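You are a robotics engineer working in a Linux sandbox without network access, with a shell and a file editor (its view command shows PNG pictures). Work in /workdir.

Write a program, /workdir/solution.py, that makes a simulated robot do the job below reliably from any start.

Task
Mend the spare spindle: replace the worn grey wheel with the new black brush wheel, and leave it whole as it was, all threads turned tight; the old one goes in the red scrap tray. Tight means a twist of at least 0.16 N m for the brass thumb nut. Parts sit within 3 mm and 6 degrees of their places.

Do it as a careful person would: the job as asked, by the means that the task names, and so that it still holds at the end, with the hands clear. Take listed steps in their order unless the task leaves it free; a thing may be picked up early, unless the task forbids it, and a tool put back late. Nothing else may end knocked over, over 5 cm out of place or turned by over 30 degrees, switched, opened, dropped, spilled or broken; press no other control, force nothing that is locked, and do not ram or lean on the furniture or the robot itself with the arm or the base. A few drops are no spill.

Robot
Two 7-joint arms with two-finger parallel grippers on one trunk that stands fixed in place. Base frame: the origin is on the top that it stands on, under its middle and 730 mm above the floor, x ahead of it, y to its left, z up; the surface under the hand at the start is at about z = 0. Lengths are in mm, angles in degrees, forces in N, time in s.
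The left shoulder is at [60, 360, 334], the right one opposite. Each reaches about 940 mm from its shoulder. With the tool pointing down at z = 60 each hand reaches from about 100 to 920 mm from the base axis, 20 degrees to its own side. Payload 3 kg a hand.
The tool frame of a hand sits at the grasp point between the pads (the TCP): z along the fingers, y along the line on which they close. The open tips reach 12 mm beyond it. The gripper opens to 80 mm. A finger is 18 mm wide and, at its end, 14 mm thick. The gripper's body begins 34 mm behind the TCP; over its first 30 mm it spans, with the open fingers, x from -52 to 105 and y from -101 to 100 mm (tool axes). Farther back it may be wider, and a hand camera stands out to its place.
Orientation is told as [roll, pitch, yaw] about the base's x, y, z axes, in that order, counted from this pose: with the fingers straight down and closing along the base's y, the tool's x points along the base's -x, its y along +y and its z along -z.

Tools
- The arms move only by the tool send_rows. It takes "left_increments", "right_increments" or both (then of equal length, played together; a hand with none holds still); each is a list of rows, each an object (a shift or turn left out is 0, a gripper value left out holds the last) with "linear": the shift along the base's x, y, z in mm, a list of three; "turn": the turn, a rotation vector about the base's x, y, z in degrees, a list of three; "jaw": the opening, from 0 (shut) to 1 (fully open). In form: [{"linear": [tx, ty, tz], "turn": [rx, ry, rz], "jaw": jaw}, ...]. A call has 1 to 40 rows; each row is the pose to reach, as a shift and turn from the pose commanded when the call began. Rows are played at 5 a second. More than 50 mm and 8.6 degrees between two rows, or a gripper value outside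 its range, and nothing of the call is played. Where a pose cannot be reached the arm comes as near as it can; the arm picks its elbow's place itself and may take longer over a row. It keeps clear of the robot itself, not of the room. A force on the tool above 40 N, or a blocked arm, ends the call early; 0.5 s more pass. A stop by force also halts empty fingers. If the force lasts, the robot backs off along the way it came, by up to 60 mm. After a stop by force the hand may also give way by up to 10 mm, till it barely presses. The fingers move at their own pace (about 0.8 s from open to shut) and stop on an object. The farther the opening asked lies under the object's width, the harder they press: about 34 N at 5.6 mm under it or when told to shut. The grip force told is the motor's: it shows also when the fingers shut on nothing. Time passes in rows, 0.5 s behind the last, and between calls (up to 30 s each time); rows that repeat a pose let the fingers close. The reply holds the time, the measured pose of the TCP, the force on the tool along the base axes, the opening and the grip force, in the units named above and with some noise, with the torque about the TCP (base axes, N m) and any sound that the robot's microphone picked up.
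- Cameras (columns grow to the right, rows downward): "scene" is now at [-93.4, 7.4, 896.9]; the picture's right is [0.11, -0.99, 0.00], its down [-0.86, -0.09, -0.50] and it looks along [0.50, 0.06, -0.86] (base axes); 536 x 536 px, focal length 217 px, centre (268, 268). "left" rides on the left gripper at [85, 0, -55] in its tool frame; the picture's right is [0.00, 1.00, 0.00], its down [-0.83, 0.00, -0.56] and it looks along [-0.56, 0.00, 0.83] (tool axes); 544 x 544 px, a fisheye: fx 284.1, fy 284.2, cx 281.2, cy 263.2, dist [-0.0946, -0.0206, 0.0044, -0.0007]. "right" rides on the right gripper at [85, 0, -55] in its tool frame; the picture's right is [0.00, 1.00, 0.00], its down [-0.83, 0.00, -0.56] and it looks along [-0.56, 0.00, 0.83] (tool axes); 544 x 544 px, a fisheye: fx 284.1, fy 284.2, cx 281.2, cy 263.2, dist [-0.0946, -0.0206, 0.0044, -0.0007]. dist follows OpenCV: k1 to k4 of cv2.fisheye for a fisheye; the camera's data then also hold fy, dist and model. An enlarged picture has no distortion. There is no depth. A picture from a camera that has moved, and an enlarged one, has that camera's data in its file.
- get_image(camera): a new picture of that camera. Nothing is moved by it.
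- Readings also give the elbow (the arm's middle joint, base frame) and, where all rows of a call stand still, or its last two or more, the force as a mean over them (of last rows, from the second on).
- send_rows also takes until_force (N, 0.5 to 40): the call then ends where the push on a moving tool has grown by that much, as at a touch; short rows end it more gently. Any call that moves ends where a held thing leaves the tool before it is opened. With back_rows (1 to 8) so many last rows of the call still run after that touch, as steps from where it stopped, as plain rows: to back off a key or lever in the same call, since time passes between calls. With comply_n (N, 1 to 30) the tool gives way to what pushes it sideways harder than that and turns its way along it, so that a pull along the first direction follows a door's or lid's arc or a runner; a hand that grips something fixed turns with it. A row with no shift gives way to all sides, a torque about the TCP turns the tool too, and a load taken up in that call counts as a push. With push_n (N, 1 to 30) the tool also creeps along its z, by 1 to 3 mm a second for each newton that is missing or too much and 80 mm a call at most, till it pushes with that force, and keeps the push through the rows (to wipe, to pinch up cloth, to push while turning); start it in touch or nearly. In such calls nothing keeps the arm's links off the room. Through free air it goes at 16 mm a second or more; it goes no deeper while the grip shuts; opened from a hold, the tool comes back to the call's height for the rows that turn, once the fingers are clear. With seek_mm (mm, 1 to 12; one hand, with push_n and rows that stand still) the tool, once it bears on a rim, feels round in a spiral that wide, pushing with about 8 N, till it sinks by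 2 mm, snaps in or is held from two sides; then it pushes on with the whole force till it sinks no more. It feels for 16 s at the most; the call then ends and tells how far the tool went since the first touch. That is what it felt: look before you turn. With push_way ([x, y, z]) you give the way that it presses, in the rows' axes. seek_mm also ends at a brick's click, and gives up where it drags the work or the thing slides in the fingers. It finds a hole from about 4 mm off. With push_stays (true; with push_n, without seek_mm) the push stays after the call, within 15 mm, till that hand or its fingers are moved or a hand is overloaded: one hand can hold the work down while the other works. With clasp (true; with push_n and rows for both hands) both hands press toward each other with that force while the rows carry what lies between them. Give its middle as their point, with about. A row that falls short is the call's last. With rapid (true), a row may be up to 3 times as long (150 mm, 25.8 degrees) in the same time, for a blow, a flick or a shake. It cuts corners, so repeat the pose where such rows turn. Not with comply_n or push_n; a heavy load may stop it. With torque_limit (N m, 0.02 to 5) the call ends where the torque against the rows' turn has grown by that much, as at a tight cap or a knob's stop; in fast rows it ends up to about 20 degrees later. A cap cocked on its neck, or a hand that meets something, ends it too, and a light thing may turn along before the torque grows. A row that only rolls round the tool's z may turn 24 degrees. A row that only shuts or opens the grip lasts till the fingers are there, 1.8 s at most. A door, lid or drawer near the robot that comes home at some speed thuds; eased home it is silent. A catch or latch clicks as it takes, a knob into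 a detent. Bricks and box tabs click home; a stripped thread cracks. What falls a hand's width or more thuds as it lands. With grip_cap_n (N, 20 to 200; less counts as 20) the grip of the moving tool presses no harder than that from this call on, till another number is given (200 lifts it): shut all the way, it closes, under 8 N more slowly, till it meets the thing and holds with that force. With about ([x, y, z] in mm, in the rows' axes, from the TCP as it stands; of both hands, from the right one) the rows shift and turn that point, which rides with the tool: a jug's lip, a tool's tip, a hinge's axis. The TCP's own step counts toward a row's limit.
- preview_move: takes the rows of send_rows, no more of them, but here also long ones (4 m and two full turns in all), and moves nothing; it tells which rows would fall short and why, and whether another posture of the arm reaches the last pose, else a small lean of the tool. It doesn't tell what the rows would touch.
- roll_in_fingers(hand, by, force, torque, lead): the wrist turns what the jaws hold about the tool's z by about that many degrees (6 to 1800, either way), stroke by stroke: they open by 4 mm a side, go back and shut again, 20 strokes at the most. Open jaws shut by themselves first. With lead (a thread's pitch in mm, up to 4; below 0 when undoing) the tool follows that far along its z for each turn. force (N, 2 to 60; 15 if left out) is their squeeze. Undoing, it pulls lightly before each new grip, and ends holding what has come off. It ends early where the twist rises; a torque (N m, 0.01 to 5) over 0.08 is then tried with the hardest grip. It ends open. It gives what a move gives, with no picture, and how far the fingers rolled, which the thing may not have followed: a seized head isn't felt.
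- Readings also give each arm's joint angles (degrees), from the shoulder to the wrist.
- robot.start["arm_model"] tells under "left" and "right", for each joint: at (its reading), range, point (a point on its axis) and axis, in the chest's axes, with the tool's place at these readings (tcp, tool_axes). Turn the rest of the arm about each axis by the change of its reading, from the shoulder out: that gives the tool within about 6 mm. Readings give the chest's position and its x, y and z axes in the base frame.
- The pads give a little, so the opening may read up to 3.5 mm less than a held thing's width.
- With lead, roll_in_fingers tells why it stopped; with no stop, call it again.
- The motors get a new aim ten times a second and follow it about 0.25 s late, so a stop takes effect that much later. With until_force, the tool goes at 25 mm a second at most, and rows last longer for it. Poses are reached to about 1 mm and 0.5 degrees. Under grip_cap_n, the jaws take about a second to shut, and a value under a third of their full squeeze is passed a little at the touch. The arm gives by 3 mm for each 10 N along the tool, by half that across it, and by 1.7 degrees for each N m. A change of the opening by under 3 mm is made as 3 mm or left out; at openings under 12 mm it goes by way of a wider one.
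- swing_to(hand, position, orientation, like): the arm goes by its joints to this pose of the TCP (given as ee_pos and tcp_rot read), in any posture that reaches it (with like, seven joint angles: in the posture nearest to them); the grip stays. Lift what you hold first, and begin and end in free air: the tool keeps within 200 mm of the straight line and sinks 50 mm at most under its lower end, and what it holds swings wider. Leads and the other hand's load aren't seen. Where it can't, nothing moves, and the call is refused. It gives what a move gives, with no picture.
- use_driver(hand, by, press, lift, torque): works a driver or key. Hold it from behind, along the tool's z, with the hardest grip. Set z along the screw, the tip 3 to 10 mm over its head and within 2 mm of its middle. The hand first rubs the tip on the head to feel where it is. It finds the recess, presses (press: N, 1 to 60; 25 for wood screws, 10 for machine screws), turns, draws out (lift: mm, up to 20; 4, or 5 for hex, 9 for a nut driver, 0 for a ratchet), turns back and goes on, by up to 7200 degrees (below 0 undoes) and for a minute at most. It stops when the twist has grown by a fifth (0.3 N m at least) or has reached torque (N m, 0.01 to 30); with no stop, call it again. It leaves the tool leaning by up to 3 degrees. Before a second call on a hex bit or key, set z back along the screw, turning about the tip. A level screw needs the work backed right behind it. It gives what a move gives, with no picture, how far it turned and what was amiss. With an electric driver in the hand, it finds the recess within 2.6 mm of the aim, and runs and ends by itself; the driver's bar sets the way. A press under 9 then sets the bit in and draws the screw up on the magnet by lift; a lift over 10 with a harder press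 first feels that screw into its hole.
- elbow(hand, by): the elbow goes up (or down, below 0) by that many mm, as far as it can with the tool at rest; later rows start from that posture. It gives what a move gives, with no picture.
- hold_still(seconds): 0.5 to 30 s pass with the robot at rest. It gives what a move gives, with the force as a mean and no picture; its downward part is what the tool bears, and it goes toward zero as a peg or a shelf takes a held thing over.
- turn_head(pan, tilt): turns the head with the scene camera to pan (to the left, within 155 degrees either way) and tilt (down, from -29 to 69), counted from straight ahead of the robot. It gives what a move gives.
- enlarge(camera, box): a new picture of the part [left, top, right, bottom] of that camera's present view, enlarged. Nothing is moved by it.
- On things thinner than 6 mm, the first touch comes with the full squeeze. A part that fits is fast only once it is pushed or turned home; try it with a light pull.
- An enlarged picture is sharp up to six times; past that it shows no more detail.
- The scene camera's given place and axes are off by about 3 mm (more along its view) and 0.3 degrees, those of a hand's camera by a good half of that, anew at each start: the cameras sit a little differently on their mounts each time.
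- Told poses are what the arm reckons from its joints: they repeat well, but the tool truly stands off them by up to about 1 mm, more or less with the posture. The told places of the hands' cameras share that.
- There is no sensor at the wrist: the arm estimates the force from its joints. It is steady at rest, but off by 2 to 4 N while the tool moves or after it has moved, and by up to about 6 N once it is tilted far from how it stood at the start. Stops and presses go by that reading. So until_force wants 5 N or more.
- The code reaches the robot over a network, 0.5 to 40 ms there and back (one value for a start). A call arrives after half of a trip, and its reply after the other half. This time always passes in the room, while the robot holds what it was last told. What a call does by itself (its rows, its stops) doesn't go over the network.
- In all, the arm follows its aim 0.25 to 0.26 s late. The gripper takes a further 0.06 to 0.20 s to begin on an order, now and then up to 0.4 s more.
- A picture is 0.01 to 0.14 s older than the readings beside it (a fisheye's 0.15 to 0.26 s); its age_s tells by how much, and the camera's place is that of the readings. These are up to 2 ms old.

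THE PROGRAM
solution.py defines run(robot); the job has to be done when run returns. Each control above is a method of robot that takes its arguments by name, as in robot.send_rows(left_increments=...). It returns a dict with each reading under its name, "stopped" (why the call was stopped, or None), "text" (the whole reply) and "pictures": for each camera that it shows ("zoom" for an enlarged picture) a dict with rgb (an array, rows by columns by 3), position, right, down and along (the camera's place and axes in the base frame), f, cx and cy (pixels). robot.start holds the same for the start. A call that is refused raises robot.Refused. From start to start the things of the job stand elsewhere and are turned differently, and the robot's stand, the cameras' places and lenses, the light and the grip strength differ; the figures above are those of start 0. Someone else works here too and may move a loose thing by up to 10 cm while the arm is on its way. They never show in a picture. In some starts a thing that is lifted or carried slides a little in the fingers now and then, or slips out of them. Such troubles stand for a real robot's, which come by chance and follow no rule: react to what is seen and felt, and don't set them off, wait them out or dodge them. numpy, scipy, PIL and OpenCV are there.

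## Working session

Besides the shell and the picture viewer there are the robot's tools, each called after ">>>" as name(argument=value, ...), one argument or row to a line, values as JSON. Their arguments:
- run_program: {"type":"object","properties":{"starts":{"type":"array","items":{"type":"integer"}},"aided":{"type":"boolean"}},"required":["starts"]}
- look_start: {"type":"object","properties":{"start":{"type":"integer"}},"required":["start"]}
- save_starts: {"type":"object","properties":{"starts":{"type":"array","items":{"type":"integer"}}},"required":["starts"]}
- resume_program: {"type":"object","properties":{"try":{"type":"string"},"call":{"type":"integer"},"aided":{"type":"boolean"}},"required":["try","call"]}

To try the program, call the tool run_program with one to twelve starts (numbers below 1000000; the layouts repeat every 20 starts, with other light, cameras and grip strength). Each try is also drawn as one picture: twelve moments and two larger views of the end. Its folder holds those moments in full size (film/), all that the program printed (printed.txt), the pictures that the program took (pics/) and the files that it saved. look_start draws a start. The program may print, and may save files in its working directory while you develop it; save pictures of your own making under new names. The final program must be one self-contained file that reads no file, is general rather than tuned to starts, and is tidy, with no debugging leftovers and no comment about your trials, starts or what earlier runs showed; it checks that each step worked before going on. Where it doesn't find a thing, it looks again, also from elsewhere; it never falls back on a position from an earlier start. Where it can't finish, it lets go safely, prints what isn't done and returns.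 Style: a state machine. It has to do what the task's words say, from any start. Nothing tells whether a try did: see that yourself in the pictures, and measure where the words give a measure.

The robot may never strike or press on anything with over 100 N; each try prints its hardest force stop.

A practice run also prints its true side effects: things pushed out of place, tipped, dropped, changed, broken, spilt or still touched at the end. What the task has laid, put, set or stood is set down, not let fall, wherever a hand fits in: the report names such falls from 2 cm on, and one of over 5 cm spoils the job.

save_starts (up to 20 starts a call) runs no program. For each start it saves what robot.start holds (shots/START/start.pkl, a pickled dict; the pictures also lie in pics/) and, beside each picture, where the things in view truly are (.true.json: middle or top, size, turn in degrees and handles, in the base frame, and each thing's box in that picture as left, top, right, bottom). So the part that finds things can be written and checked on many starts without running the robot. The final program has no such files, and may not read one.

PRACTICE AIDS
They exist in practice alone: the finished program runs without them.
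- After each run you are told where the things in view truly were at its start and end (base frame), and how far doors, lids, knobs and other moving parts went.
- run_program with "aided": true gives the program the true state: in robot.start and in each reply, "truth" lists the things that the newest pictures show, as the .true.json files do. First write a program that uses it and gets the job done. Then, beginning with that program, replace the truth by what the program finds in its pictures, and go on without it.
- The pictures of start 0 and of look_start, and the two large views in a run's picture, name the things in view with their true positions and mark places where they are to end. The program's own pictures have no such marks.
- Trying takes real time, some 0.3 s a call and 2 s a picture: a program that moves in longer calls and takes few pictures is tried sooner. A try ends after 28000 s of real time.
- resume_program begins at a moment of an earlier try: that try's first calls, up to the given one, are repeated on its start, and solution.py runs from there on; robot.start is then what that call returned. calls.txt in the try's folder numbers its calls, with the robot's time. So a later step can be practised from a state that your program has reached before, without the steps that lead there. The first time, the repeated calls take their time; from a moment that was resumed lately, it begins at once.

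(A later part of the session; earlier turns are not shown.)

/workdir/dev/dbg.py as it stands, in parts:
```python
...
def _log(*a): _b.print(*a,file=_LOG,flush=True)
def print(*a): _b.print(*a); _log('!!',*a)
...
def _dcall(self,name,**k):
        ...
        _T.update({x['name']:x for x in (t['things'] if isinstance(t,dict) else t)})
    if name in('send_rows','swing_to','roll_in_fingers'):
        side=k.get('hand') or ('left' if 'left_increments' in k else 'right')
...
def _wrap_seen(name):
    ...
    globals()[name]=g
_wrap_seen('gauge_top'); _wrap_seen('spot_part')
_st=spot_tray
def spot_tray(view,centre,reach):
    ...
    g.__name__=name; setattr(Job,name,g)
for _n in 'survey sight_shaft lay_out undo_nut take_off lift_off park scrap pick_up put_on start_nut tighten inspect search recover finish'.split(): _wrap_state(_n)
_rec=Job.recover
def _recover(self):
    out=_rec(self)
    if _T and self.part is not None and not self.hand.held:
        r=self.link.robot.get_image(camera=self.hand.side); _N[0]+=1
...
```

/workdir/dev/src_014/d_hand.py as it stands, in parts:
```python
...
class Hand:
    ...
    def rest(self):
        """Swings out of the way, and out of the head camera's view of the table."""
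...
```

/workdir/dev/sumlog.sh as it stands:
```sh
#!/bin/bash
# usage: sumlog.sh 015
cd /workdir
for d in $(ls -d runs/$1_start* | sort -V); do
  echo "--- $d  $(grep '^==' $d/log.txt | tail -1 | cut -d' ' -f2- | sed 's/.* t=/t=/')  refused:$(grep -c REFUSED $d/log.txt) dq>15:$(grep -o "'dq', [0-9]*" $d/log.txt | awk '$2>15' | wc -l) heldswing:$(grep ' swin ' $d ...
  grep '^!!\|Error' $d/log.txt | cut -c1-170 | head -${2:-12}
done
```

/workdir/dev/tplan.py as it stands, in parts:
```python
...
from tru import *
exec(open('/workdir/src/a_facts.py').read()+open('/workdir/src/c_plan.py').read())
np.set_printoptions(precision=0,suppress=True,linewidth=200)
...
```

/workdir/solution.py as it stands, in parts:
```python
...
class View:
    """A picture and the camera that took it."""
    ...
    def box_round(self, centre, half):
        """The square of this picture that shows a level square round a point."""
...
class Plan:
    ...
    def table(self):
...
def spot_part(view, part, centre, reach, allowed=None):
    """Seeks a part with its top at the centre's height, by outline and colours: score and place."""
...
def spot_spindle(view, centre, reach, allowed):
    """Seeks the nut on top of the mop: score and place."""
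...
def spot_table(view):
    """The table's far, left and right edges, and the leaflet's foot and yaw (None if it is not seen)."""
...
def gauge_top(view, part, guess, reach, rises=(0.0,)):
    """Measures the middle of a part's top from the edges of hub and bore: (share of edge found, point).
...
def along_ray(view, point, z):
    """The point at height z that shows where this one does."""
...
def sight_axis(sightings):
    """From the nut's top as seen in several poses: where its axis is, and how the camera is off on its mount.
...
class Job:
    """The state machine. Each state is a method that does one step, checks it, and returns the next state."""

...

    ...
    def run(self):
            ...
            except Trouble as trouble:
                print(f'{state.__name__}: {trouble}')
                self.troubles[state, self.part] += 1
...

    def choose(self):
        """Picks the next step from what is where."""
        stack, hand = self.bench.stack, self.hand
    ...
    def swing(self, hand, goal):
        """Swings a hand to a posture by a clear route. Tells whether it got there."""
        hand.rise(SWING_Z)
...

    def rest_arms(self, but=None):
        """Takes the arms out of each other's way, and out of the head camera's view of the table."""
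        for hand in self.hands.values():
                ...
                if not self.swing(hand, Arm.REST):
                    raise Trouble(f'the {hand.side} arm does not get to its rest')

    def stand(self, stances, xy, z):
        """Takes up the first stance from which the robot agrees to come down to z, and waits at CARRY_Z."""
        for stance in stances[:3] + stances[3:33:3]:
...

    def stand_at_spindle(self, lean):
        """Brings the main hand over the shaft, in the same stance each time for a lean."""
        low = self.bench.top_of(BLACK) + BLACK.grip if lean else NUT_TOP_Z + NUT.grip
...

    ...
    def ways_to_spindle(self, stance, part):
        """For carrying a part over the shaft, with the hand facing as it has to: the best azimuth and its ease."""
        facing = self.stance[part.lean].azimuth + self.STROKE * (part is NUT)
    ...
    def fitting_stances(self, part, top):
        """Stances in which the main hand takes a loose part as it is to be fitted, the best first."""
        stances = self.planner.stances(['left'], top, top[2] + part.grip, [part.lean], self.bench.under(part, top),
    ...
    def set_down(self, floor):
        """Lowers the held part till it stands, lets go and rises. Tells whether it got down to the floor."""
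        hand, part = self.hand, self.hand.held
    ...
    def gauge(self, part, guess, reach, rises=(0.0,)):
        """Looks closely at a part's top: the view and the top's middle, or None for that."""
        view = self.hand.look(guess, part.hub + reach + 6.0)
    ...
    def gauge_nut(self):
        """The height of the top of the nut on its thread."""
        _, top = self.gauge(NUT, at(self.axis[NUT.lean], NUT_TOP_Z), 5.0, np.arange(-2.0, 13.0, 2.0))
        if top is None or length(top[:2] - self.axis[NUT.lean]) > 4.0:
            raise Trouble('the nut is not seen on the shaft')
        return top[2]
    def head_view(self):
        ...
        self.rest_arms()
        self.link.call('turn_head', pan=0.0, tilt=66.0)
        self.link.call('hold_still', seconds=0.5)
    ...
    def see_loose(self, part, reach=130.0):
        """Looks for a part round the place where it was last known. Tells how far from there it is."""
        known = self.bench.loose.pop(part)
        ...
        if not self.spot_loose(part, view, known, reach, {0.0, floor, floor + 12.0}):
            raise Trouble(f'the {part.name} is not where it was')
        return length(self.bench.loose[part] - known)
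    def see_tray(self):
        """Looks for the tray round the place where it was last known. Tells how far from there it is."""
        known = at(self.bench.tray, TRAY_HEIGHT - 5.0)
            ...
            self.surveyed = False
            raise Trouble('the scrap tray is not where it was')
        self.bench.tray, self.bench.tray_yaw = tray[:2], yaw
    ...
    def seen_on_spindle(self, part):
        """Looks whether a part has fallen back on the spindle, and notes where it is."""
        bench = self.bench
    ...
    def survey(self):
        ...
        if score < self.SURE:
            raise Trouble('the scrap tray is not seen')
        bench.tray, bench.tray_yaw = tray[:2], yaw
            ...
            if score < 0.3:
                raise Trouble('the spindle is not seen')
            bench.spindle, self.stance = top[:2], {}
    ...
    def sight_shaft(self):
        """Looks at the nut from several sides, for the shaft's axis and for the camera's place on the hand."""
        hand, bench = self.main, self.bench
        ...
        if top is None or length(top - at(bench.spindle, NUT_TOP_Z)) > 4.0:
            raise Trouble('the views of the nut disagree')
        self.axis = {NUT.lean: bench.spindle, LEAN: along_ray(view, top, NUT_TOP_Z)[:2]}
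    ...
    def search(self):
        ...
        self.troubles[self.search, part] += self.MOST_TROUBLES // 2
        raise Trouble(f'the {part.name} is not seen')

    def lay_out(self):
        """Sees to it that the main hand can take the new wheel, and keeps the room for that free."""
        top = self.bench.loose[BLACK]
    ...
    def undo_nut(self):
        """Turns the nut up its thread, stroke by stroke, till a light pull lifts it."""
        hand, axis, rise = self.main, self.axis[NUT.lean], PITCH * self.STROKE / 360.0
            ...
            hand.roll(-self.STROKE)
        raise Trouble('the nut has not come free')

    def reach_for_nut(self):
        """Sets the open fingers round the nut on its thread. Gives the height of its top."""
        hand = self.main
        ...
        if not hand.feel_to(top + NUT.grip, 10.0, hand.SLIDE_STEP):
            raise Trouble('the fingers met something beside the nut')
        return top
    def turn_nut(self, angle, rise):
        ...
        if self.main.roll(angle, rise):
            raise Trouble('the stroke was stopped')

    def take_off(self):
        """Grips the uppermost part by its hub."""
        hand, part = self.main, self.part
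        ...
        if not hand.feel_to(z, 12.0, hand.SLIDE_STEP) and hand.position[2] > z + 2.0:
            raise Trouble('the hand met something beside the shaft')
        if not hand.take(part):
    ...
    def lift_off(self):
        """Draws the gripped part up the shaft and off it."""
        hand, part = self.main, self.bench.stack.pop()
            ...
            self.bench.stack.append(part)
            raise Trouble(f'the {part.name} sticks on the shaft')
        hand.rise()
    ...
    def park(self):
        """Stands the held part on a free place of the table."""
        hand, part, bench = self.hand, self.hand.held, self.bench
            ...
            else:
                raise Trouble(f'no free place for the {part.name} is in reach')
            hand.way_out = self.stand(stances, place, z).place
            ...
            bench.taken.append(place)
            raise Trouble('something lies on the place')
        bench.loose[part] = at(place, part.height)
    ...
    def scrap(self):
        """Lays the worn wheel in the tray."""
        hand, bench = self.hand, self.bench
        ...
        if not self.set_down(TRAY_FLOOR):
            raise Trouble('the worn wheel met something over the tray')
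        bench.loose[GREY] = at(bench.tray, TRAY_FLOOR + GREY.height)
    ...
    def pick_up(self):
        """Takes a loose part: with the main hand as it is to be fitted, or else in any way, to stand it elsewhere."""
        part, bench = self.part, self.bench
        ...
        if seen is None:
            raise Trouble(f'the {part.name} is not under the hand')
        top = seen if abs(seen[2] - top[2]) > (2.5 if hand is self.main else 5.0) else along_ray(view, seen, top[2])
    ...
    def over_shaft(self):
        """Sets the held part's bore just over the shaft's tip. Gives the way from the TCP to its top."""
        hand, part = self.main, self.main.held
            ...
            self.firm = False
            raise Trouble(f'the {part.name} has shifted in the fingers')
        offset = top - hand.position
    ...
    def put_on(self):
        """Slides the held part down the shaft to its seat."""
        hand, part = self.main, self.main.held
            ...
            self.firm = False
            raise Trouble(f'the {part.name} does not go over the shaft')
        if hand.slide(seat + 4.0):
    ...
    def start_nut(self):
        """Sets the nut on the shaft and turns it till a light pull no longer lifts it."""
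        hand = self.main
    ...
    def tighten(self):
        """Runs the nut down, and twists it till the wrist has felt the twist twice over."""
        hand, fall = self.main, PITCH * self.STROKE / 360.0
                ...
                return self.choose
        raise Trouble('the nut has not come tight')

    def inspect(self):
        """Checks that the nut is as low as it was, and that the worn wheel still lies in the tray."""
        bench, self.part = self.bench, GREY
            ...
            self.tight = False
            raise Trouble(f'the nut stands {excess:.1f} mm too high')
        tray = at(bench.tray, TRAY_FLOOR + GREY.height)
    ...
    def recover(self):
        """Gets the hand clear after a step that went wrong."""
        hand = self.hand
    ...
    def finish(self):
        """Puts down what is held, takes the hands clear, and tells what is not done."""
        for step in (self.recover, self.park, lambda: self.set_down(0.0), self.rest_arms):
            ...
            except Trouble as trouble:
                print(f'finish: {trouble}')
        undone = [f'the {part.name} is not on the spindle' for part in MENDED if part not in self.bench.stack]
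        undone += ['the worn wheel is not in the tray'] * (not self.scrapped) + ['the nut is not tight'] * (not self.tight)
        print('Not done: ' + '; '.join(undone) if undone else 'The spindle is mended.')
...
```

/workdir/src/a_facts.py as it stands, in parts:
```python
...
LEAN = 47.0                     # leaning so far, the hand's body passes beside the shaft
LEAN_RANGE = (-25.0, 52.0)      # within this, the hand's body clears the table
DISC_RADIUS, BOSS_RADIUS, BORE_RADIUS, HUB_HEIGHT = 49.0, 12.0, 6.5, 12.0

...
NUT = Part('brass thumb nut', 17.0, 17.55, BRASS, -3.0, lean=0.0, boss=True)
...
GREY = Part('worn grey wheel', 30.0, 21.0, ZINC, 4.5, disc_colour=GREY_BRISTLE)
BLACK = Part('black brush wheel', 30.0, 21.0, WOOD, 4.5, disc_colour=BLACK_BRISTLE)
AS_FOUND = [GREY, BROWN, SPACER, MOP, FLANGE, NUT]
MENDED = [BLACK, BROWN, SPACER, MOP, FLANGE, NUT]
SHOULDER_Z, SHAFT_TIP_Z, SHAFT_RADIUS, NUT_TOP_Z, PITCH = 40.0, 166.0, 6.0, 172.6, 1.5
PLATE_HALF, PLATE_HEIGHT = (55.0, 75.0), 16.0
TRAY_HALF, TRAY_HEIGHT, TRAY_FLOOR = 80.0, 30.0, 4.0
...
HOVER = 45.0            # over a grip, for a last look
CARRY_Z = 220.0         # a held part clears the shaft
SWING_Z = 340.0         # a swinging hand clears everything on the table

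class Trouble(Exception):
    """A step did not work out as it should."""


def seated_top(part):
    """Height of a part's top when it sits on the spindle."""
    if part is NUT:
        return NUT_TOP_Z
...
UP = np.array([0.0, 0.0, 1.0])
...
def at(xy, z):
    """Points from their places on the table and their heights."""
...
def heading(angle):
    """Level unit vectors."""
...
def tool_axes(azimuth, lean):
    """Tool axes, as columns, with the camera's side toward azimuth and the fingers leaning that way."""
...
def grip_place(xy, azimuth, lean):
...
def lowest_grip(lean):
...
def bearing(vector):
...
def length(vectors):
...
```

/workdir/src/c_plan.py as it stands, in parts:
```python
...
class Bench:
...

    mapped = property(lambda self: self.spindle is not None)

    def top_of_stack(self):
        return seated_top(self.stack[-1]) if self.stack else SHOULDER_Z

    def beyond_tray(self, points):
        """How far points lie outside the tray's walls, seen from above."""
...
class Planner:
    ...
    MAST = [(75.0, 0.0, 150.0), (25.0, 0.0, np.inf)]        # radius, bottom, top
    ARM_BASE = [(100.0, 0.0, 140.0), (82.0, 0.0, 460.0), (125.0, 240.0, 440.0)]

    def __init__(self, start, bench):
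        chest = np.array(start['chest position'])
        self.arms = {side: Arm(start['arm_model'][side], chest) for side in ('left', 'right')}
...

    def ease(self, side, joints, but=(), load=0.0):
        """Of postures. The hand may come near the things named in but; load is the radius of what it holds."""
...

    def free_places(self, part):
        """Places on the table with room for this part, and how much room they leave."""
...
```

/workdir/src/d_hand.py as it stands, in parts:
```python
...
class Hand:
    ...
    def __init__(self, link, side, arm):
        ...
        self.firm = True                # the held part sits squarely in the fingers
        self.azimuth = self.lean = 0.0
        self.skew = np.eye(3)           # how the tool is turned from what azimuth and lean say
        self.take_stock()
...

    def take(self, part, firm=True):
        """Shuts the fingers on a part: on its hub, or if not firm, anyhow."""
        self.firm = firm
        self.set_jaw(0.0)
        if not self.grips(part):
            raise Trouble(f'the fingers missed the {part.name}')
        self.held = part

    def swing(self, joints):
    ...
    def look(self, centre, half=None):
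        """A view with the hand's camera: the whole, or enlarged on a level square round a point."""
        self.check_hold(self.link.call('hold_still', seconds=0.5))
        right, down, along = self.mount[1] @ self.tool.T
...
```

View /workdir/start0/pics/000_scene.png

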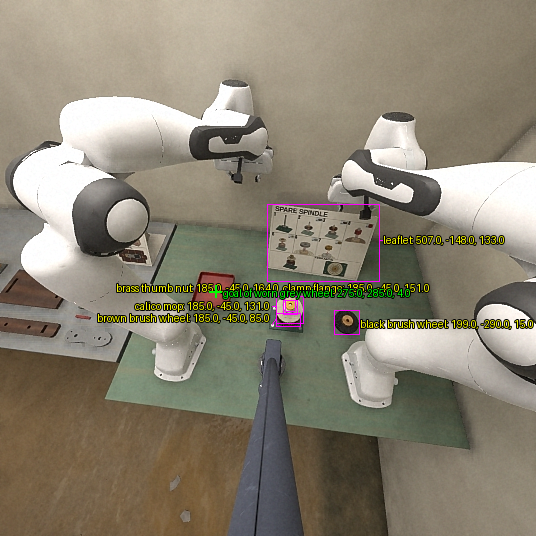

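```bash
cd /workdir && dev/sumlog.sh 015 8; cat runs/015_start3/log.txt | grep -v '^  #' | head -80
```

```text
--- runs/015_start0  t=468 call 350  refused:0 dq>15:0 heldswing:0 40N:0 leant:0
!! pick_up: the brass thumb nut is not under the hand
!! TRUTH brass thumb nut [238.0, -189.0, 9.0] tilt 0 [0.0, 17.0] hand [ 326.5 -169.8  220.5]
!! pick_up: no stance reaches the place
!! TRUTH brass thumb nut [238.0, -189.0, 9.0] tilt 0 [0.0, 17.0] hand [ 324.7 -170.2  220.2]
!! pick_up: no stance reaches the place
!! TRUTH brass thumb nut [238.0, -189.0, 9.0] tilt 0 [0.0, 17.0] hand [ 324.7 -170.2  220.2]
!! pick_up: no stance reaches the place
!! TRUTH brass thumb nut [238.0, -189.0, 9.0] tilt 0 [0.0, 17.0] hand [ 324.7 -170.2  220.2]
--- runs/015_start3  t=340 call 237  refused:0 dq>15:2 heldswing:0 40N:0 leant:0
!! park: the clamp flange slipped out
!! TRUTH clamp flange [257.0, 348.0, 24.0] tilt 93 [-9.0, 58.0] hand [246.7 -47.1 219.2]
!! search: the clamp flange is not seen
!! TRUTH clamp flange [266.0, 505.0, 24.0] tilt 90 [-10.0, 58.0] hand [479.3 368.8 219.9]
!! search: the clamp flange is not seen
!! TRUTH clamp flange [266.0, 505.0, 24.0] tilt 90 [-10.0, 58.0] hand [479.6 368.7 220.1]
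!! Not done: the black brush wheel is not on the spindle; the clamp flange is not on the spindle; the brass thumb nut is not on the spindle; the worn wheel is not in the 
--- runs/015_start6  t=604 call 390  refused:0 dq>15:0 heldswing:0 40N:0 leant:0
!! TRUTH worn grey wheel [322.0, 134.0, 19.0] tilt 0 [4.0, 34.0] hand [326.2 133.  219.6]
!! The spindle is mended.
--- runs/015_start7  t=145 call 106  refused:0 dq>15:0 heldswing:0 40N:0 leant:0
!! take_off: the left hand fell short of its pose
!! TRUTH clamp flange [285.0, -95.0, 151.0] tilt 0 [146.0, 155.0] hand [ 150.  -149.6  250. ]
!! take_off: the left hand fell short of its pose
!! TRUTH clamp flange [285.0, -95.0, 151.0] tilt 0 [146.0, 155.0] hand [ 150.3 -149.6  250.1]
!! take_off: the left hand fell short of its pose
!! TRUTH clamp flange [285.0, -95.0, 151.0] tilt 0 [146.0, 155.0] hand [ 150.3 -149.6  250.1]
!! take_off: the left hand fell short of its pose
!! TRUTH clamp flange [285.0, -95.0, 151.0] tilt 0 [146.0, 155.0] hand [ 150.3 -149.4  250.1]
--- runs/015_start10  t=646 call 422  refused:0 dq>15:2 heldswing:1 40N:0 leant:0
!! park: the black brush wheel slipped out
!! TRUTH black brush wheel [219.0, 40.0, 15.0] tilt 0 [0.0, 30.0] hand [222.5  40.  220.5]
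!! TRUTH worn grey wheel [371.0, 185.0, 19.0] tilt 0 [4.0, 34.0] hand [374.4 183.9 220.8]
!! The spindle is mended.
--- runs/015_start11  t=634 call 429  refused:0 dq>15:0 heldswing:1 40N:0 leant:0
!! park: the brass thumb nut is not where it was
!! TRUTH brass thumb nut [360.0, 65.0, 9.0] tilt 0 [0.0, 17.0] hand [359.8  65.3 220.4]
!! TRUTH worn grey wheel [370.0, 236.0, 19.0] tilt 0 [4.0, 34.0] hand [376.3 235.  220.1]
!! The spindle is mended.
--- runs/015_start12  t=643 call 407  refused:0 dq>15:0 heldswing:1 40N:0 leant:0
!! lift_off: the worn grey wheel slipped out
!! TRUTH worn grey wheel [235.0, 5.0, 55.0] tilt 0 [40.0, 70.0] hand [237.2   5.  220. ]
!! TRUTH worn grey wheel [319.0, 333.0, 19.0] tilt 0 [4.0, 34.0] hand [326.8 333.6 219.8]
!! The spindle is mended.
--- runs/015_start14  t=639 call 412  refused:0 dq>15:0 heldswing:0 40N:0 leant:0
!! lift_off: the worn grey wheel slipped out
!! TRUTH worn grey wheel [235.0, -45.0, 55.0] tilt 0 [40.0, 70.0] hand [237.  -43.1 220.3]
!! TRUTH worn grey wheel [323.0, 285.0, 19.0] tilt 0 [4.0, 34.0] hand [326.4 284.4 220.3]
!! The spindle is mended.
--- runs/015_start17  t=716 call 475  refused:0 dq>15:0 heldswing:7 40N:0 leant:0
!! pick_up: the brass thumb nut slipped out
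!! TRUTH brass thumb nut [194.0, -87.0, 9.0] tilt 180 [0.0, 17.0] hand [254.9 -31.5 220.3]
!! start_nut: the thread has not caught
!! start_nut: the thread has not caught
!! start_nut: the thread has not caught
!! start_nut: the brass thumb nut has shifted in the fingers
!! start_nut: the thread has not caught
!! start_nut: the thread has not caught
--- runs/015_start19  t=641 call 432  refused:0 dq>15:2 heldswing:1 40N:0 leant:0
!! put_on: the calico mop sticks on the shaft
!! TRUTH worn grey wheel [375.0, 185.0, 19.0] tilt 0 [4.0, 34.0] hand [376.3 183.7 219.7]
!! The spindle is mended.
== survey None t=0 call 0
    spot_tray #5 0.85 [378.2 189.3  15. ] 0.0 err [3.2 4.3]
    spot_part #8 black brush wheel 0.87 [ 402.8 -379.1   30. ] err [-0.2  3.9  0. ] tilt 0 0.7s
== sight_shaft None t=6 call 8
    gauge_top #13 brass thumb nut 0.91 [ 284.6 -145.9  174.4] err [-0.4 -0.9  1.4] tilt 0 0.1s
    gauge_top #16 brass thumb nut 0.88 [ 284.5 -146.1  174.3] err [-0.5 -1.1  1.3] tilt 0 0.1s
    gauge_top #19 brass thumb nut 0.94 [ 285.  -144.8  174. ] err [-0.   0.2  1. ] tilt 0 0.1s
    gauge_top #22 brass thumb nut 0.90 [ 285.2 -145.   174.5] err [0.2 0.  1.5] tilt 0 0.1s
    gauge_top #25 brass thumb nut 0.85 [ 284.6 -145.8  174.4] err [-0.4 -0.8  1.4] tilt 0 0.1s
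    gauge_top #32 brass thumb nut 0.92 [ 285.  -145.5  171.6] err [ 0.  -0.5 -1.4] tilt 0 0.0s
== lay_out None t=38 call 32
== undo_nut brass thumb nut t=38 call 32
    gauge_top #38 brass thumb nut 0.91 [ 284.8 -145.1  172.3] err [-0.2 -0.1 -0.7] tilt 0 0.1s
== lift_off brass thumb nut t=119 call 75
== park brass thumb nut t=120 call 77
    spot_part #86 brass thumb nut 0.78 [430. -25.  17.] err [0. 0. 0.] tilt 0 0.0s
    spot_part #86 brass thumb nut 0.77 [426.8 -26.6  29. ] err [-3.2 -1.6 12. ] tilt 0 0.0s
== take_off clamp flange t=133 call 86
== lift_off clamp flange t=141 call 93
== park clamp flange t=144 call 95
!! park: the clamp flange slipped out
== recover clamp flange t=146 call 97
!! TRUTH clamp flange [257.0, 348.0, 24.0] tilt 93 [-9.0, 58.0] hand [246.7 -47.1 219.2]
== search clamp flange t=147 call 99
    spot_part #101 clamp flange 0.34 [323.5 -89.2   9. ] err [  57.5 -602.2  -45. ] tilt 90 0.1s
    spot_part #101 clamp flange 0.35 [230.8  95.2  21. ] err [ -35.2 -417.8  -33. ] tilt 90 0.1s
    spot_part #101 clamp flange 0.38 [223.   82.6  33. ] err [ -43.  -430.4  -21. ] tilt 90 0.1s
    spot_part #107 clamp flange 0.44 [ 710.3 -202.     9. ] err [ 444.3 -707.   -49. ] tilt 90 0.6s
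    spot_part #107 clamp flange 0.38 [  48.1 -274.6   21. ] err [-217.9 -779.6  -37. ] tilt 90 0.6s
    spot_part #107 clamp flange 0.39 [  46.8 -271.1   33. ] err [-219.2 -776.1  -25. ] tilt 90 0.7s
    spot_part #108 clamp flange 0.40 [ 50.4 282.4   9. ] err [-215.6 -222.6  -49. ] tilt 90 0.7s
    spot_part #108 clamp flange 0.40 [ 47.9 279.   21. ] err [-218.1 -226.   -37. ] tilt 90 0.7s
    spot_part #108 clamp flange 0.40 [ 46.5 274.6  33. ] err [-219.5 -230.4  -25. ] tilt 90 0.6s
    spot_part #109 clamp flange 0.36 [  50.  -279.4    9. ] err [-216.  -784.4  -49. ] tilt 90 0.6s
    spot_part #109 clamp flange 0.39 [  48.3 -275.8   21. ] err [-217.7 -780.8  -37. ] tilt 90 0.6s
    spot_part #109 clamp flange 0.39 [  46.7 -271.1   33. ] err [-219.3 -776.1  -25. ] tilt 90 0.6s
    spot_part #114 clamp flange 0.29 [ 282.8 -142.   155. ] err [  16.8 -647.    97. ] tilt 90 0.1s
    spot_part #114 clamp flange 0.42 [ 282.1 -146.2  173. ] err [  16.1 -651.2  115. ] tilt 90 0.1s
    spot_part #114 clamp flange 0.07 [ 312.2 -190.3  143. ] err [  46.2 -695.3   85. ] tilt 90 0.1s
    spot_part #121 clamp flange 0.26 [ 430.5 -530.3    9. ] err [  164.5 -1035.3   -49. ] tilt 90 0.2s
    spot_part #121 clamp flange 0.27 [ 423.1 -531.4   21. ] err [  157.1 -1036.4   -37. ] tilt 90 0.1s
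    spot_part #121 clamp flange 0.35 [ 434.5 -560.7   33. ] err [  168.5 -1065.7   -25. ] tilt 90 0.1s
    spot_part #128 clamp flange 0.25 [ 45.5 -86.    9. ] err [-220.5 -591.   -49. ] tilt 90 0.1s
    spot_part #128 clamp flange 0.26 [310.4  61.1  21. ] err [  44.4 -443.9  -37. ] tilt 90 0.1s
    spot_part #128 clamp flange 0.28 [412.4 -40.1  33. ] err [ 146.4 -545.1  -25. ] tilt 90 0.2s
    spot_part #135 clamp flange 0.28 [346.3 -15.7   9. ] err [  80.3 -520.7  -49. ] tilt 90 0.5s
    spot_part #135 clamp flange 0.25 [340.1  -9.4  21. ] err [  74.1 -514.4  -37. ] tilt 90 0.5s
    spot_part #135 clamp flange 0.25 [334.5  -3.7  33. ] err [  68.5 -508.7  -25. ] tilt 90 0.5s
    spot_part #141 clamp flange 0.42 [ 400.3 -422.5    9. ] err [ 134.3 -927.5  -49. ] tilt 90 0.4s
    spot_part #141 clamp flange 0.42 [ 401.2 -428.9   21. ] err [ 135.2 -933.9  -37. ] tilt 90 0.5s
    spot_part #141 clamp flange 0.40 [ 403. -436.   33.] err [ 137. -941.  -25.] tilt 90 0.4s
    spot_part #149 clamp flange 0.31 [ 413.1 -425.7    9. ] err [ 147.1 -930.7  -49. ] tilt 90 0.1s
    spot_part #149 clamp flange 0.32 [ 446.  -396.1   21. ] err [ 180.  -901.1  -37. ] tilt 90 0.2s
    spot_part #149 clamp flange 0.28 [ 448.6 -395.4   33. ] err [ 182.6 -900.4  -25. ] tilt 90 0.2s
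    spot_part #155 clamp flange 0.27 [318.7 -87.8   9. ] err [  52.7 -592.8  -49. ] tilt 90 0.5s
    spot_part #155 clamp flange 0.27 [322.1 -88.7  21. ] err [  56.1 -593.7  -37. ] tilt 90 0.3s
    spot_part #155 clamp flange 0.28 [ 536.  -247.2   33. ] err [ 270.  -752.2  -25. ] tilt 90 0.5s
    spot_part #161 clamp flange 0.28 [550.7 -39.    9. ] err [ 284.7 -544.   -49. ] tilt 90 0.4s
    spot_part #161 clamp flange 0.25 [545.8 -33.1  21. ] err [ 279.8 -538.1  -37. ] tilt 90 0.4s
    spot_part #161 clamp flange 0.20 [585.7 272.1  33. ] err [ 319.7 -232.9  -25. ] tilt 90 0.4s
    spot_part #167 clamp flange 0.19 [601.6 230.5   9. ] err [ 335.6 -274.5  -49. ] tilt 90 0.2s
    spot_part #167 clamp flange 0.27 [297.8 287.5  21. ] err [  31.8 -217.5  -37. ] tilt 90 0.2s
    spot_part #167 clamp flange 0.24 [305.2 293.3  33. ] err [  39.2 -211.7  -25. ] tilt 90 0.3s
!! search: the clamp flange is not seen
== recover clamp flange t=243 call 167
!! TRUTH clamp flange [266.0, 505.0, 24.0] tilt 90 [-10.0, 58.0] hand [479.3 368.8 219.9]
== search clamp flange t=245 call 169
    spot_part #171 clamp flange 0.12 [493.6 494.7   9. ] err [227.6 -10.3 -49. ] tilt 90 0.2s
    spot_part #171 clamp flange 0.13 [494.3 492.6  21. ] err [228.3 -12.4 -37. ] tilt 90 0.2s
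    spot_part #171 clamp flange 0.11 [496.4 490.5  33. ] err [230.4 -14.5 -25. ] tilt 90 0.2s
    spot_part #177 clamp flange 0.44 [ 710.3 -202.     9. ] err [ 444.3 -707.   -49. ] tilt 90 0.5s
    spot_part #177 clamp flange 0.39 [  48.1 -274.6   21. ] err [-217.9 -779.6  -37. ] tilt 90 0.5s
    spot_part #177 clamp flange 0.40 [  46.8 -271.1   33. ] err [-219.2 -776.1  -25. ] tilt 90 0.5s
    spot_part #178 clamp flange 0.40 [ 50.4 282.4   9. ] err [-215.6 -222.6  -49. ] tilt 90 0.6s
    spot_part #178 clamp flange 0.40 [ 47.9 279.   21. ] err [-218.1 -226.   -37. ] tilt 90 0.5s
    spot_part #178 clamp flange 0.40 [ 46.5 274.6  33. ] err [-219.5 -230.4  -25. ] tilt 90 0.5s
    spot_part #179 clamp flange 0.36 [  51.1 -279.4    9. ] err [-214.9 -784.4  -49. ] tilt 90 0.4s
    spot_part #179 clamp flange 0.39 [  48.3 -275.8   21. ] err [-217.7 -780.8  -37. ] tilt 90 0.5s
    spot_part #179 clamp flange 0.39 [  46.7 -271.1   33. ] err [-219.3 -776.1  -25. ] tilt 90 0.5s
    spot_part #184 clamp flange 0.28 [ 284.2 -141.3  155. ] err [  18.2 -646.3   97. ] tilt 90 0.1s
```

```bash
cd /workdir && cp src/e_job.py dev/e_job_old.py && cat > src/e_job.py <<'EOF'


# ---------------------------------------------------------------------------- the job

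class Job:
    """The state machine. Each state is a method that does one step, checks it, and returns the next state."""

    SURE, GAUGED = 0.45, 0.5        # least score of a thing that is spotted, least share of a gauged edge
    MOST_TROUBLES, MOST_STEPS = 7, 200
    STROKE, TWIST, AJAR = 270.0, 0.3, 0.65

    def __init__(self, robot):
        self.link, self.bench = Link(robot), Bench()
        self.planner = Planner(robot.start, self.bench)
        self.hands = {side: Hand(self.link, side, arm) for side, arm in self.planner.arms.items()}
        self.main = self.hand = self.hands['left']
        self.part = None                # the part that is being dealt with
        self.lie = None                 # of that part, if it has fallen: where to grip it, and its axis
        self.stance = {}                # at the spindle, by lean
        self.axis = {}                  # the shaft's, as the main hand sees it, by lean
        self.surveyed = self.laid_out = self.scrapped = self.tight = self.inspected = False
        self.troubles = Counter()
        self.setbacks = 0               # how often the present step has gone wrong

    def run(self):
        state = self.choose
        for _ in range(self.MOST_STEPS):
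            step = state, self.part
            self.setbacks = self.troubles[step]
            try:
                state = state()
            except Trouble as trouble:
                print(f'{state.__name__}: {trouble}')
                self.troubles[step] += 1
                hopeless = isinstance(trouble, DeadEnd) or self.troubles[step] > self.MOST_TROUBLES
                state = None if hopeless else self.recover
            if state is None:
                break
        self.finish()

    def choose(self):
        """Picks the next step from what is where."""
        bench, stack, hand = self.bench, self.bench.stack, self.hand
        if hand.held is GREY and self.surveyed and hand.firm:
            return self.scrap
        if hand.held:
            due = self.scrapped and stack + [hand.held] == MENDED[:len(stack) + 1]
            if not (due and hand is self.main and hand.lean == hand.held.lean and hand.firm):
                return self.park
            return self.start_nut if hand.held is NUT else self.put_on
        if not self.surveyed:
            return self.survey
        if not self.axis:
            return self.sight_shaft
        for part in [BLACK] + AS_FOUND:
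            if part not in stack and (part not in bench.loose or part in bench.fallen):
                self.part = part
                return self.examine if part in bench.loose else self.search
        if not self.laid_out:
            self.part = BLACK
            return self.lay_out
        if stack != MENDED[:len(stack)]:
            self.part = stack[-1]
            return self.undo_nut if self.part is NUT else self.take_off
        if stack != MENDED or not self.scrapped:
            self.part = MENDED[len(stack)] if self.scrapped else GREY
            return self.pick_up
        if not self.tight:
            return self.tighten
        return None if self.inspected else self.inspect

    # ---- getting about

    def swing(self, hand, goal):
        """Swings a hand to a posture by a clear route. Tells whether it got there."""
        hand.rise()
        if hand.aim[2] < SWING_Z - 5.0 and self.bench.mapped and not hand.can_follow(at(hand.aim, SWING_Z)):
            hand.travel(at((hand.aim[:2] + self.bench.middle) / 2, hand.aim[2]))
        hand.rise(SWING_Z)
        load = hand.held.radius if hand.held else 0.0
        route = self.planner.route(hand.side, hand.joints, goal, load) if self.bench.mapped else [goal]
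        for posture in route or []:
            before, held = hand.joints, hand.held
            try:
                if not hand.swing(posture):
                    hand.swing(before)
                    return False
            except Trouble:
                if hand.held is not held:
                    raise
                return False
        return bool(route)

    def rest_arms(self, but=None):
        """Takes the arms out of each other's way, and out of the head camera's view of the table."""
        for hand in self.hands.values():
            if hand is not but and not hand.resting and not self.swing(hand, Arm.REST):
                hand.travel(at(0.8 * hand.aim[:2] + 0.2 * hand.arm.shoulder + [30.0, 0.0], hand.aim[2] + 80.0))
                if not self.swing(hand, Arm.REST):
                    raise Trouble(f'the {hand.side} arm does not get to its rest')

    def stand(self, stances, xy, z):
        """Takes up the first stance from which the robot agrees to come down to z, and waits at CARRY_Z."""
        first = 3 * self.setbacks % max(1, len(stances))
        stances = stances[first:] + stances[:first]
        for stance in stances[:3] + stances[3:33:3]:
            hand = self.hands[stance.side]
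            self.rest_arms(but=hand)
            self.hand = hand
            if self.swing(hand, stance.joints):
                hand.adopt(stance)
                low = hand.place_for(xy, max(z, lowest_grip(stance.lean)))
                way = [at(stance.place, CARRY_Z), at(low, min(z + HOVER, CARRY_Z)), low]
                if hand.can_follow(*way):
                    hand.travel(way[0], jaw=None if hand.held else 1.0)
                    return stance
        raise Trouble('no stance reaches the place')

    def stand_at_spindle(self, lean):
        """Brings the main hand over the shaft, in the same stance each time for a lean."""
        low = seated_top(BLACK) + BLACK.grip if lean else NUT_TOP_Z + NUT.grip
        stances = [self.stance[lean]] if lean in self.stance else self.planner.stances(
            ['left'], self.bench.spindle, low, [lean], ('spindle',), turn=0.0 if lean else self.STROKE)
        self.stance[lean] = self.stand(stances, self.axis.get(lean, self.bench.spindle), low)

    def stand_to_see(self, point):
        """Brings a hand to where its camera has a free view of a point. Tells whether there is such a stance."""
        for share in (0.0, 0.25, 0.5):
            place = point[:2] + share * (self.bench.middle - point[:2])
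            stances = [stance for stance in self.planner.stances(self.hands, place, CARRY_Z, [LEAN / 2])
                       if self.planner.sight(stance.place, stance.azimuth, stance.lean, point).any()]
            if stances:
                self.stand(stances, place, CARRY_Z)
                return True
        return False

    def carry_to(self, options, z):
        """Goes to the first (place, azimuth) at which the robot agrees to lower the hand to z and to raise it."""
        hand = self.hand
        for place, azimuth in itertools.islice(options, 12 if hand.square else 0):
            goal = grip_place(place, azimuth, hand.lean)
            if hand.can_follow((at(goal, CARRY_Z), azimuth), at(goal, z), at(goal, SWING_Z)):
                hand.travel((at(goal, CARRY_Z), azimuth))
                return place
        return None

    def way_to_spindle(self, stance, part):
        """For carrying a part over the shaft, with the hand facing as it has to: the best azimuth and its ease."""
        facing = self.stance[part.lean].azimuth + self.STROKE * (part is NUT)
        azimuths = stance.azimuth + wrapped(facing - stance.azimuth) + np.array([0.0, -360.0, 360.0])
        ease = self.planner.carries(stance, part, np.tile(self.axis[part.lean], (3, 1)), azimuths,
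                                    seated_top(part) + part.grip, ('spindle',))
        return azimuths[ease.argmax()], ease.max()

    def fitting_stances(self, part, top):
        """Stances in which the main hand takes a loose part as it is to be fitted, the best first."""
        stances = self.planner.stances(['left'], top, top[2] + part.grip, [part.lean], (part,),
                                       self.stance[part.lean].joints)
        return [stance for stance in stances if stance.ease > Planner.FAIR_EASE]

    def grasp(self, point, axis=None):
        """Comes down on a loose part from just over it, takes it and lifts it a little."""
        hand, part = self.hand, self.part
        z = max(point[2], lowest_grip(hand.lean))
        self.bench.fallen.add(part)
        hand.travel(hand.place_for(point, z + (25.0 if axis is None else HOVER)))
        if hand.lower_to(z) > z + (3.0 if axis is None else 7.0):
            raise Trouble(f'the fingers met something beside the {part.name}')
        hand.take(part, axis)
        top = self.bench.loose.pop(part)
        if not hand.slide(hand.aim[2] + 25.0):
            hand.set_jaw(1.0)
            self.bench.loose[part] = top
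            raise Trouble(f'the {part.name} is caught')

    def set_down(self, floor):
        """Lowers the held part till it stands, lets go and rises. Tells whether it got down to the floor."""
        hand, part = self.hand, self.hand.held
        z = floor + (max(part.height + part.grip, lowest_grip(hand.lean)) if hand.firm else lowest_grip(hand.lean))
        slack = 13.0 if hand.firm else part.radius + 10.0
        hand.travel(at(hand.aim, z + max(HOVER, slack + 15.0)))
        down = hand.lower_to(z - 0.5) < z + slack
        if down:
            hand.set_jaw(1.0)
        hand.rise()
        return down

    # ---- looking

    def gauge(self, part, guess, reach, rises=(0.0,), bore=True):
        """Looks closely at a part's top: the view and the top's middle, or None for that."""
        view = self.hand.look(guess, part.hub + reach + 6.0)
        share, top = gauge_top(view, part, guess, reach, rises, bore)
        return view, top if share > self.GAUGED else None

    def gauge_nut(self):
        """The height of the top of the nut on its thread."""
        _, top = self.gauge(NUT, at(self.axis[NUT.lean], NUT_TOP_Z), 5.0, np.arange(-2.0, 13.0, 2.0))
        if top is None or length(top[:2] - self.axis[NUT.lean]) > 4.0:
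            raise Trouble('the nut is not seen on the shaft')
        return top[2]

    def overview(self, camera):
        """The whole table as a camera sees it while the arms rest."""
        self.rest_arms()
        self.link.call('turn_head', pan=0.0, tilt=66.0)
        self.link.call('hold_still', seconds=0.5)
        return View(self.link.picture(camera))

    def tiles(self, camera, whole):
        """Enlarged pieces of an overview, each with its centre and reach."""
        for y in (-130.0, 260.0, -480.0):
            centre = np.array([330.0, y, 0.0])
            yield View(self.link.picture(camera, whole.box_round(centre, 300.0))), centre, 400.0

    def search_views(self):
        """Views of the table, each with its centre and reach: under the hand, from the head, then piece by piece."""
        bench = self.bench
        if not self.hand.resting:
            here = at(self.hand.aim, 0.0)
            yield self.hand.look(here, 180.0), here, 150.0
        yield from self.tiles('scene', self.overview('scene'))
        for index, x in enumerate((240.0, 480.0)):
            for y in np.linspace(bench.left_edge - 130.0, bench.right_edge + 130.0, 5)[::(-1) ** index]:
                centre = np.array([x, y, 0.0])
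                if self.stand_to_see(centre):
                    yield self.hand.look(centre, 230.0), centre, 220.0

    def may_lie(self, part, view):
        """A test of where this view may show a loose part."""
        bench = self.bench
        others = [top for other, top in bench.loose.items() if other is not part]
        others += [place for other, place in bench.false_leads if other is part]

        def allowed(points):
            clear = [length(points - place) > 25.0 for place in others]
            beside = (length(points[:, :2] - bench.spindle) > 45.0) | (points[:, 2] > bench.top_of_stack())
            on_table = bench.off_room(at(points, 10.0)) > -10.0
            return np.all([on_table, beside, self.planner.in_sight(view.position, points), *clear], 0)

        return allowed

    def spot_flat(self, part, view, centre, reach, floors=(0.0,)):
        """Notes where a part lies, if the view shows it flat within reach of the centre, at one of these levels."""
        allowed = self.may_lie(part, view)
        score, top = max((spot_part(view, part, at(centre, floor + part.height), reach, allowed) for floor in floors),
                         key=lambda entry: entry[0] - 0.002 * entry[1][2])
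        if score > self.SURE:
            self.bench.loose[part] = top
        return score > self.SURE

    def spot_anyhow(self, part, view, centre, reach):
        """Notes where a part seems to lie, if the view shows a patch like it within reach of the centre."""
        score, middle = spot_patch(view, part, centre + part.radius / 2 * UP, reach, self.may_lie(part, view))
        if score > self.SURE:
            self.bench.loose[part] = middle
        return score > self.SURE

    def see_loose(self, part, reach=130.0):
        """Looks for a part round the place where it was last known. Tells how far from there it is."""
        known = self.bench.loose.pop(part)
        view, floor = self.hand.look(known, reach + 30.0), known[2] - part.height
        if not self.spot_flat(part, view, known, reach, {0.0, floor}):
            raise Trouble(f'the {part.name} is not where it was')
        return length(self.bench.loose[part] - known)

    def see_tray(self):
        """Looks for the tray round the place where it was last known. Tells how far from there it is."""
        known = at(self.bench.tray, TRAY_HEIGHT - 5.0)
        score, tray, yaw = spot_tray(self.hand.look(known), known, 130.0)
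        if score < 0.35:
            self.surveyed = False
            raise Trouble('the scrap tray is not where it was')
        self.bench.tray, self.bench.tray_yaw = tray[:2], yaw
        return length(tray - known)

    def seen_on_spindle(self, part):
        """Looks whether a part has fallen back on the spindle, and notes where it is."""
        bench = self.bench
        self.stand_at_spindle(part.lean)
        axis, seat = self.axis[part.lean], bench.top_of_stack()
        view = self.hand.look(at(axis, seat), 90.0)
        if not self.spot_flat(part, view, axis, 55.0, {seat, seat - HUB_HEIGHT, SHAFT_TIP_Z - 2.0}):
            return self.spot_anyhow(part, view, at(axis, seat), 45.0)
        top = bench.loose[part]
        if length(top[:2] - axis) < 5.0 and (top[2] < seat + part.height + 3.0 or part is NUT):
            del bench.loose[part]
            bench.stack.append(part)
        return True

    def look_round(self, part):
        """Three close views of a loose part, from sides that differ as much as can be."""
        if not self.stand_to_see(self.bench.loose[part]):
            raise Trouble(f'no hand gets a view of the {part.name}')
        hand, point = self.hand, self.bench.loose[part]
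        views = [hand.look(point, part.radius + 130.0)]
        if self.spot_anyhow(part, views[0], point - part.radius / 2 * UP, 110.0):
            point = self.bench.loose[part]
        views = [hand.look(point, part.radius + 45.0)]
        for _ in range(2):
            self.carry_to(self.planner.lookouts(hand.stance, part, point, [view.position for view in views]), CARRY_Z)
            views.append(hand.look(point, part.radius + 45.0))
        return views

    # ---- states that find things

    def survey(self):
        """Finds the table, the leaflet, the tray and the spindle. After a setback, it looks with another camera."""
        bench, whole = self.bench, self.overview('scene')
        (bench.far_edge, bench.left_edge, bench.right_edge), (bench.leaflet, bench.leaflet_yaw) = spot_table(whole)
        camera = ('scene', 'left', 'right')[self.setbacks % 3]
        if camera != 'scene':
            whole = self.overview(camera)
        score, tray, yaw = spot_tray(whole, np.array([350.0, 0.0, TRAY_HEIGHT / 2]), 600.0)
        if score < self.SURE:
            raise Trouble('the scrap tray is not seen')
        bench.tray, bench.tray_yaw = tray[:2], yaw
        if not self.axis:
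            tiles = list(self.tiles(camera, whole))
            score, top = max((spot_spindle(*tile, lambda points: bench.off_room(at(points, 0.0)) > 30.0)
                              for tile in tiles), key=lambda entry: entry[0])
            if score < self.SURE:
                raise Trouble('the spindle is not seen')
            bench.spindle, self.stance = top[:2], {}
            any(self.spot_flat(BLACK, *tile) for tile in tiles)
        self.surveyed = True
        return self.choose

    def sight_shaft(self):
        """Looks at the nut from several sides, for the shaft's axis and for the camera's place on the hand."""
        hand, bench = self.main, self.bench
        hand.camera_shift, self.surveyed = np.zeros(3), False
        self.stand_at_spindle(NUT.lean)
        view, top = self.gauge(NUT, at(bench.spindle, NUT_TOP_Z), 28.0, (-4.0, 0.0, 4.0))
        if top is None:
            raise Trouble('the nut is not seen')
        bench.spindle = along_ray(view, top, NUT_TOP_Z)[:2]
        sightings = []
        for height, turn in ((60.0, 0.0), (60.0, 180.0), (18.0, 0.0), (18.0, -180.0)):
            if turn:
                hand.roll(turn)
            else:
                hand.travel(at(bench.spindle, NUT_TOP_Z + height))
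            view, top = self.gauge(NUT, at(bench.spindle, NUT_TOP_Z), 16.0, (-6.0, -3.0, 0.0, 3.0, 6.0))
            if top is None:
                raise Trouble('the nut is not seen')
            sightings.append((view, hand.tool, top))
        bench.spindle, hand.camera_shift = sight_axis(sightings)
        self.stand_at_spindle(LEAN)
        hand.travel(hand.place_for(bench.spindle, NUT_TOP_Z + 20.0))
        view, top = self.gauge(NUT, at(bench.spindle, NUT_TOP_Z), 6.0)
        if top is None or length(top - at(bench.spindle, NUT_TOP_Z)) > 4.0:
            raise Trouble('the views of the nut disagree')
        self.axis = {NUT.lean: bench.spindle, LEAN: along_ray(view, top, NUT_TOP_Z)[:2]}
        self.surveyed = True
        return self.choose

    def lay_out(self):
        """Sees to it that the main hand can take the new wheel, and keeps the room for that free."""
        top = self.bench.loose[BLACK]
        stances = self.fitting_stances(BLACK, top)
        if not stances:
            return self.pick_up
        azimuth = stances[0].azimuth
        self.bench.kept = [top - 75.0 * heading(azimuth) + side * heading(azimuth + 90.0) for side in (-55.0, 55.0)]
        self.laid_out = True
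        return self.choose

    # ---- states that take the spindle apart

    def undo_nut(self):
        """Turns the nut up its thread, stroke by stroke, till a light pull lifts it."""
        hand, axis, rise = self.main, self.axis[NUT.lean], PITCH * self.STROKE / 360.0
        top = self.reach_for_nut()
        while top < SHAFT_TIP_Z + NUT.height + 3.0:
            self.turn_nut(self.STROKE, rise)
            top += rise
            if top > SHAFT_TIP_Z + NUT.height - 4.0:
                if hand.feel_to(top + NUT.grip + 5.0, 6.0, 1.0):
                    return self.lift_off
                hand.play(hand.path([at(axis, top + NUT.grip)], hand.CARRY_STEP))
            hand.set_jaw(self.AJAR)
            hand.roll(-self.STROKE)
        raise Trouble('the nut has not come free')

    def reach_for_nut(self):
        """Sets the open fingers round the nut on its thread. Gives the height of its top."""
        hand = self.main
        self.stand_at_spindle(NUT.lean)
        top = self.gauge_nut()
        hand.travel(at(self.axis[NUT.lean], top + 16.0), jaw=self.AJAR)
        if not hand.feel_to(top + NUT.grip, 10.0, hand.SLIDE_STEP):
            raise Trouble('the fingers met something beside the nut')
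        return top

    def turn_nut(self, angle, rise):
        self.main.shut_on(NUT)
        if self.main.roll(angle, rise):
            raise Trouble('the stroke was stopped')

    def take_off(self):
        """Grips the uppermost part by its hub."""
        hand, part = self.main, self.part
        self.stand_at_spindle(LEAN)
        z = seated_top(part) + part.grip
        hand.travel(hand.place_for(self.axis[LEAN], SHAFT_TIP_Z + 22.0))
        if not hand.feel_to(z, 12.0, hand.SLIDE_STEP) and hand.position[2] > z + 2.0 + 2.0 * self.setbacks:
            raise Trouble('the hand met something beside the shaft')
        hand.shut_on(part)
        return self.lift_off

    def lift_off(self):
        """Draws the gripped part up the shaft and off it."""
        hand, part = self.main, self.bench.stack.pop()
        hand.held = part
        if not hand.slide(SHAFT_TIP_Z + part.height + part.grip + 6.0):
            hand.slide(seated_top(part) + part.grip + 3.0)
            hand.set_jaw(1.0)
            self.bench.stack.append(part)
            raise Trouble(f'the {part.name} sticks on the shaft')
        return self.choose

    # ---- states that move loose parts

    def handy(self, place, azimuth):
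        """Whether the next step can be done with the held part if it is set down so."""
        hand, part = self.hand, self.hand.held
        axis = hand.held_axis(azimuth)
        if axis[2] < STEEP:
            return bool(self.planner.tippings(part, at(place, part.radius), axis))
        if part is GREY or (hand is self.main and hand.lean == part.lean):
            return True
        return len(self.fitting_stances(part, at(place, part.height))) > 2

    def park(self):
        """Stands the held part on a free place of the table."""
        hand, part, bench = self.hand, self.hand.held, self.bench
        z, options = max(part.height + part.grip, lowest_grip(hand.lean)), self.planner.parkings(hand.stance, part)
        options = options[:3] + options[3::max(5, len(options) // 40)]
        place = self.carry_to((option for option in options if self.handy(*option)), z)
        if place is None:
            for place in self.planner.free_places(part)[0]:
                stances = self.planner.stances([hand.side], place, z, [hand.lean], (part,), hand.joints)
                if stances and self.handy(place, stances[0].azimuth):
                    break
            else:
                raise Trouble(f'no free place for the {part.name} is in reach')
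            hand.way_out = self.stand(stances, place, z).place
            hand.travel(hand.place_for(place, z + 2.0 * HOVER))
        if not self.set_down(0.0):
            bench.taken.append(place)
            raise Trouble('something lies on the place')
        bench.loose[part] = at(place, part.height)
        if hand.firm:
            self.see_loose(part)
        bench.mark(part, fallen=not hand.firm)
        return self.choose

    def scrap(self):
        """Lays the worn wheel in the tray."""
        hand, bench = self.hand, self.bench
        z = TRAY_FLOOR + GREY.height + GREY.grip
        azimuths = hand.azimuth + np.arange(-180.0, 181.0, 15.0)
        ease = self.planner.carries(hand.stance, GREY, np.tile(bench.tray, (len(azimuths), 1)), azimuths, z, ('tray',))
        order = np.argsort(np.abs(azimuths - hand.azimuth) / 400.0 - ease)
        if self.carry_to([(bench.tray, azimuths[i]) for i in order if ease[i] > Planner.LEAST_EASE], z) is None:
            stances = self.planner.stances([hand.side], bench.tray, z, [hand.lean], ('tray', GREY), hand.joints)
            if not stances:
                return self.park
            self.stand(stances, bench.tray, z)
        hand.travel(hand.place_for(bench.tray, z + HOVER))
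        if self.see_tray() > 25.0:
            hand.rise()
            return self.scrap
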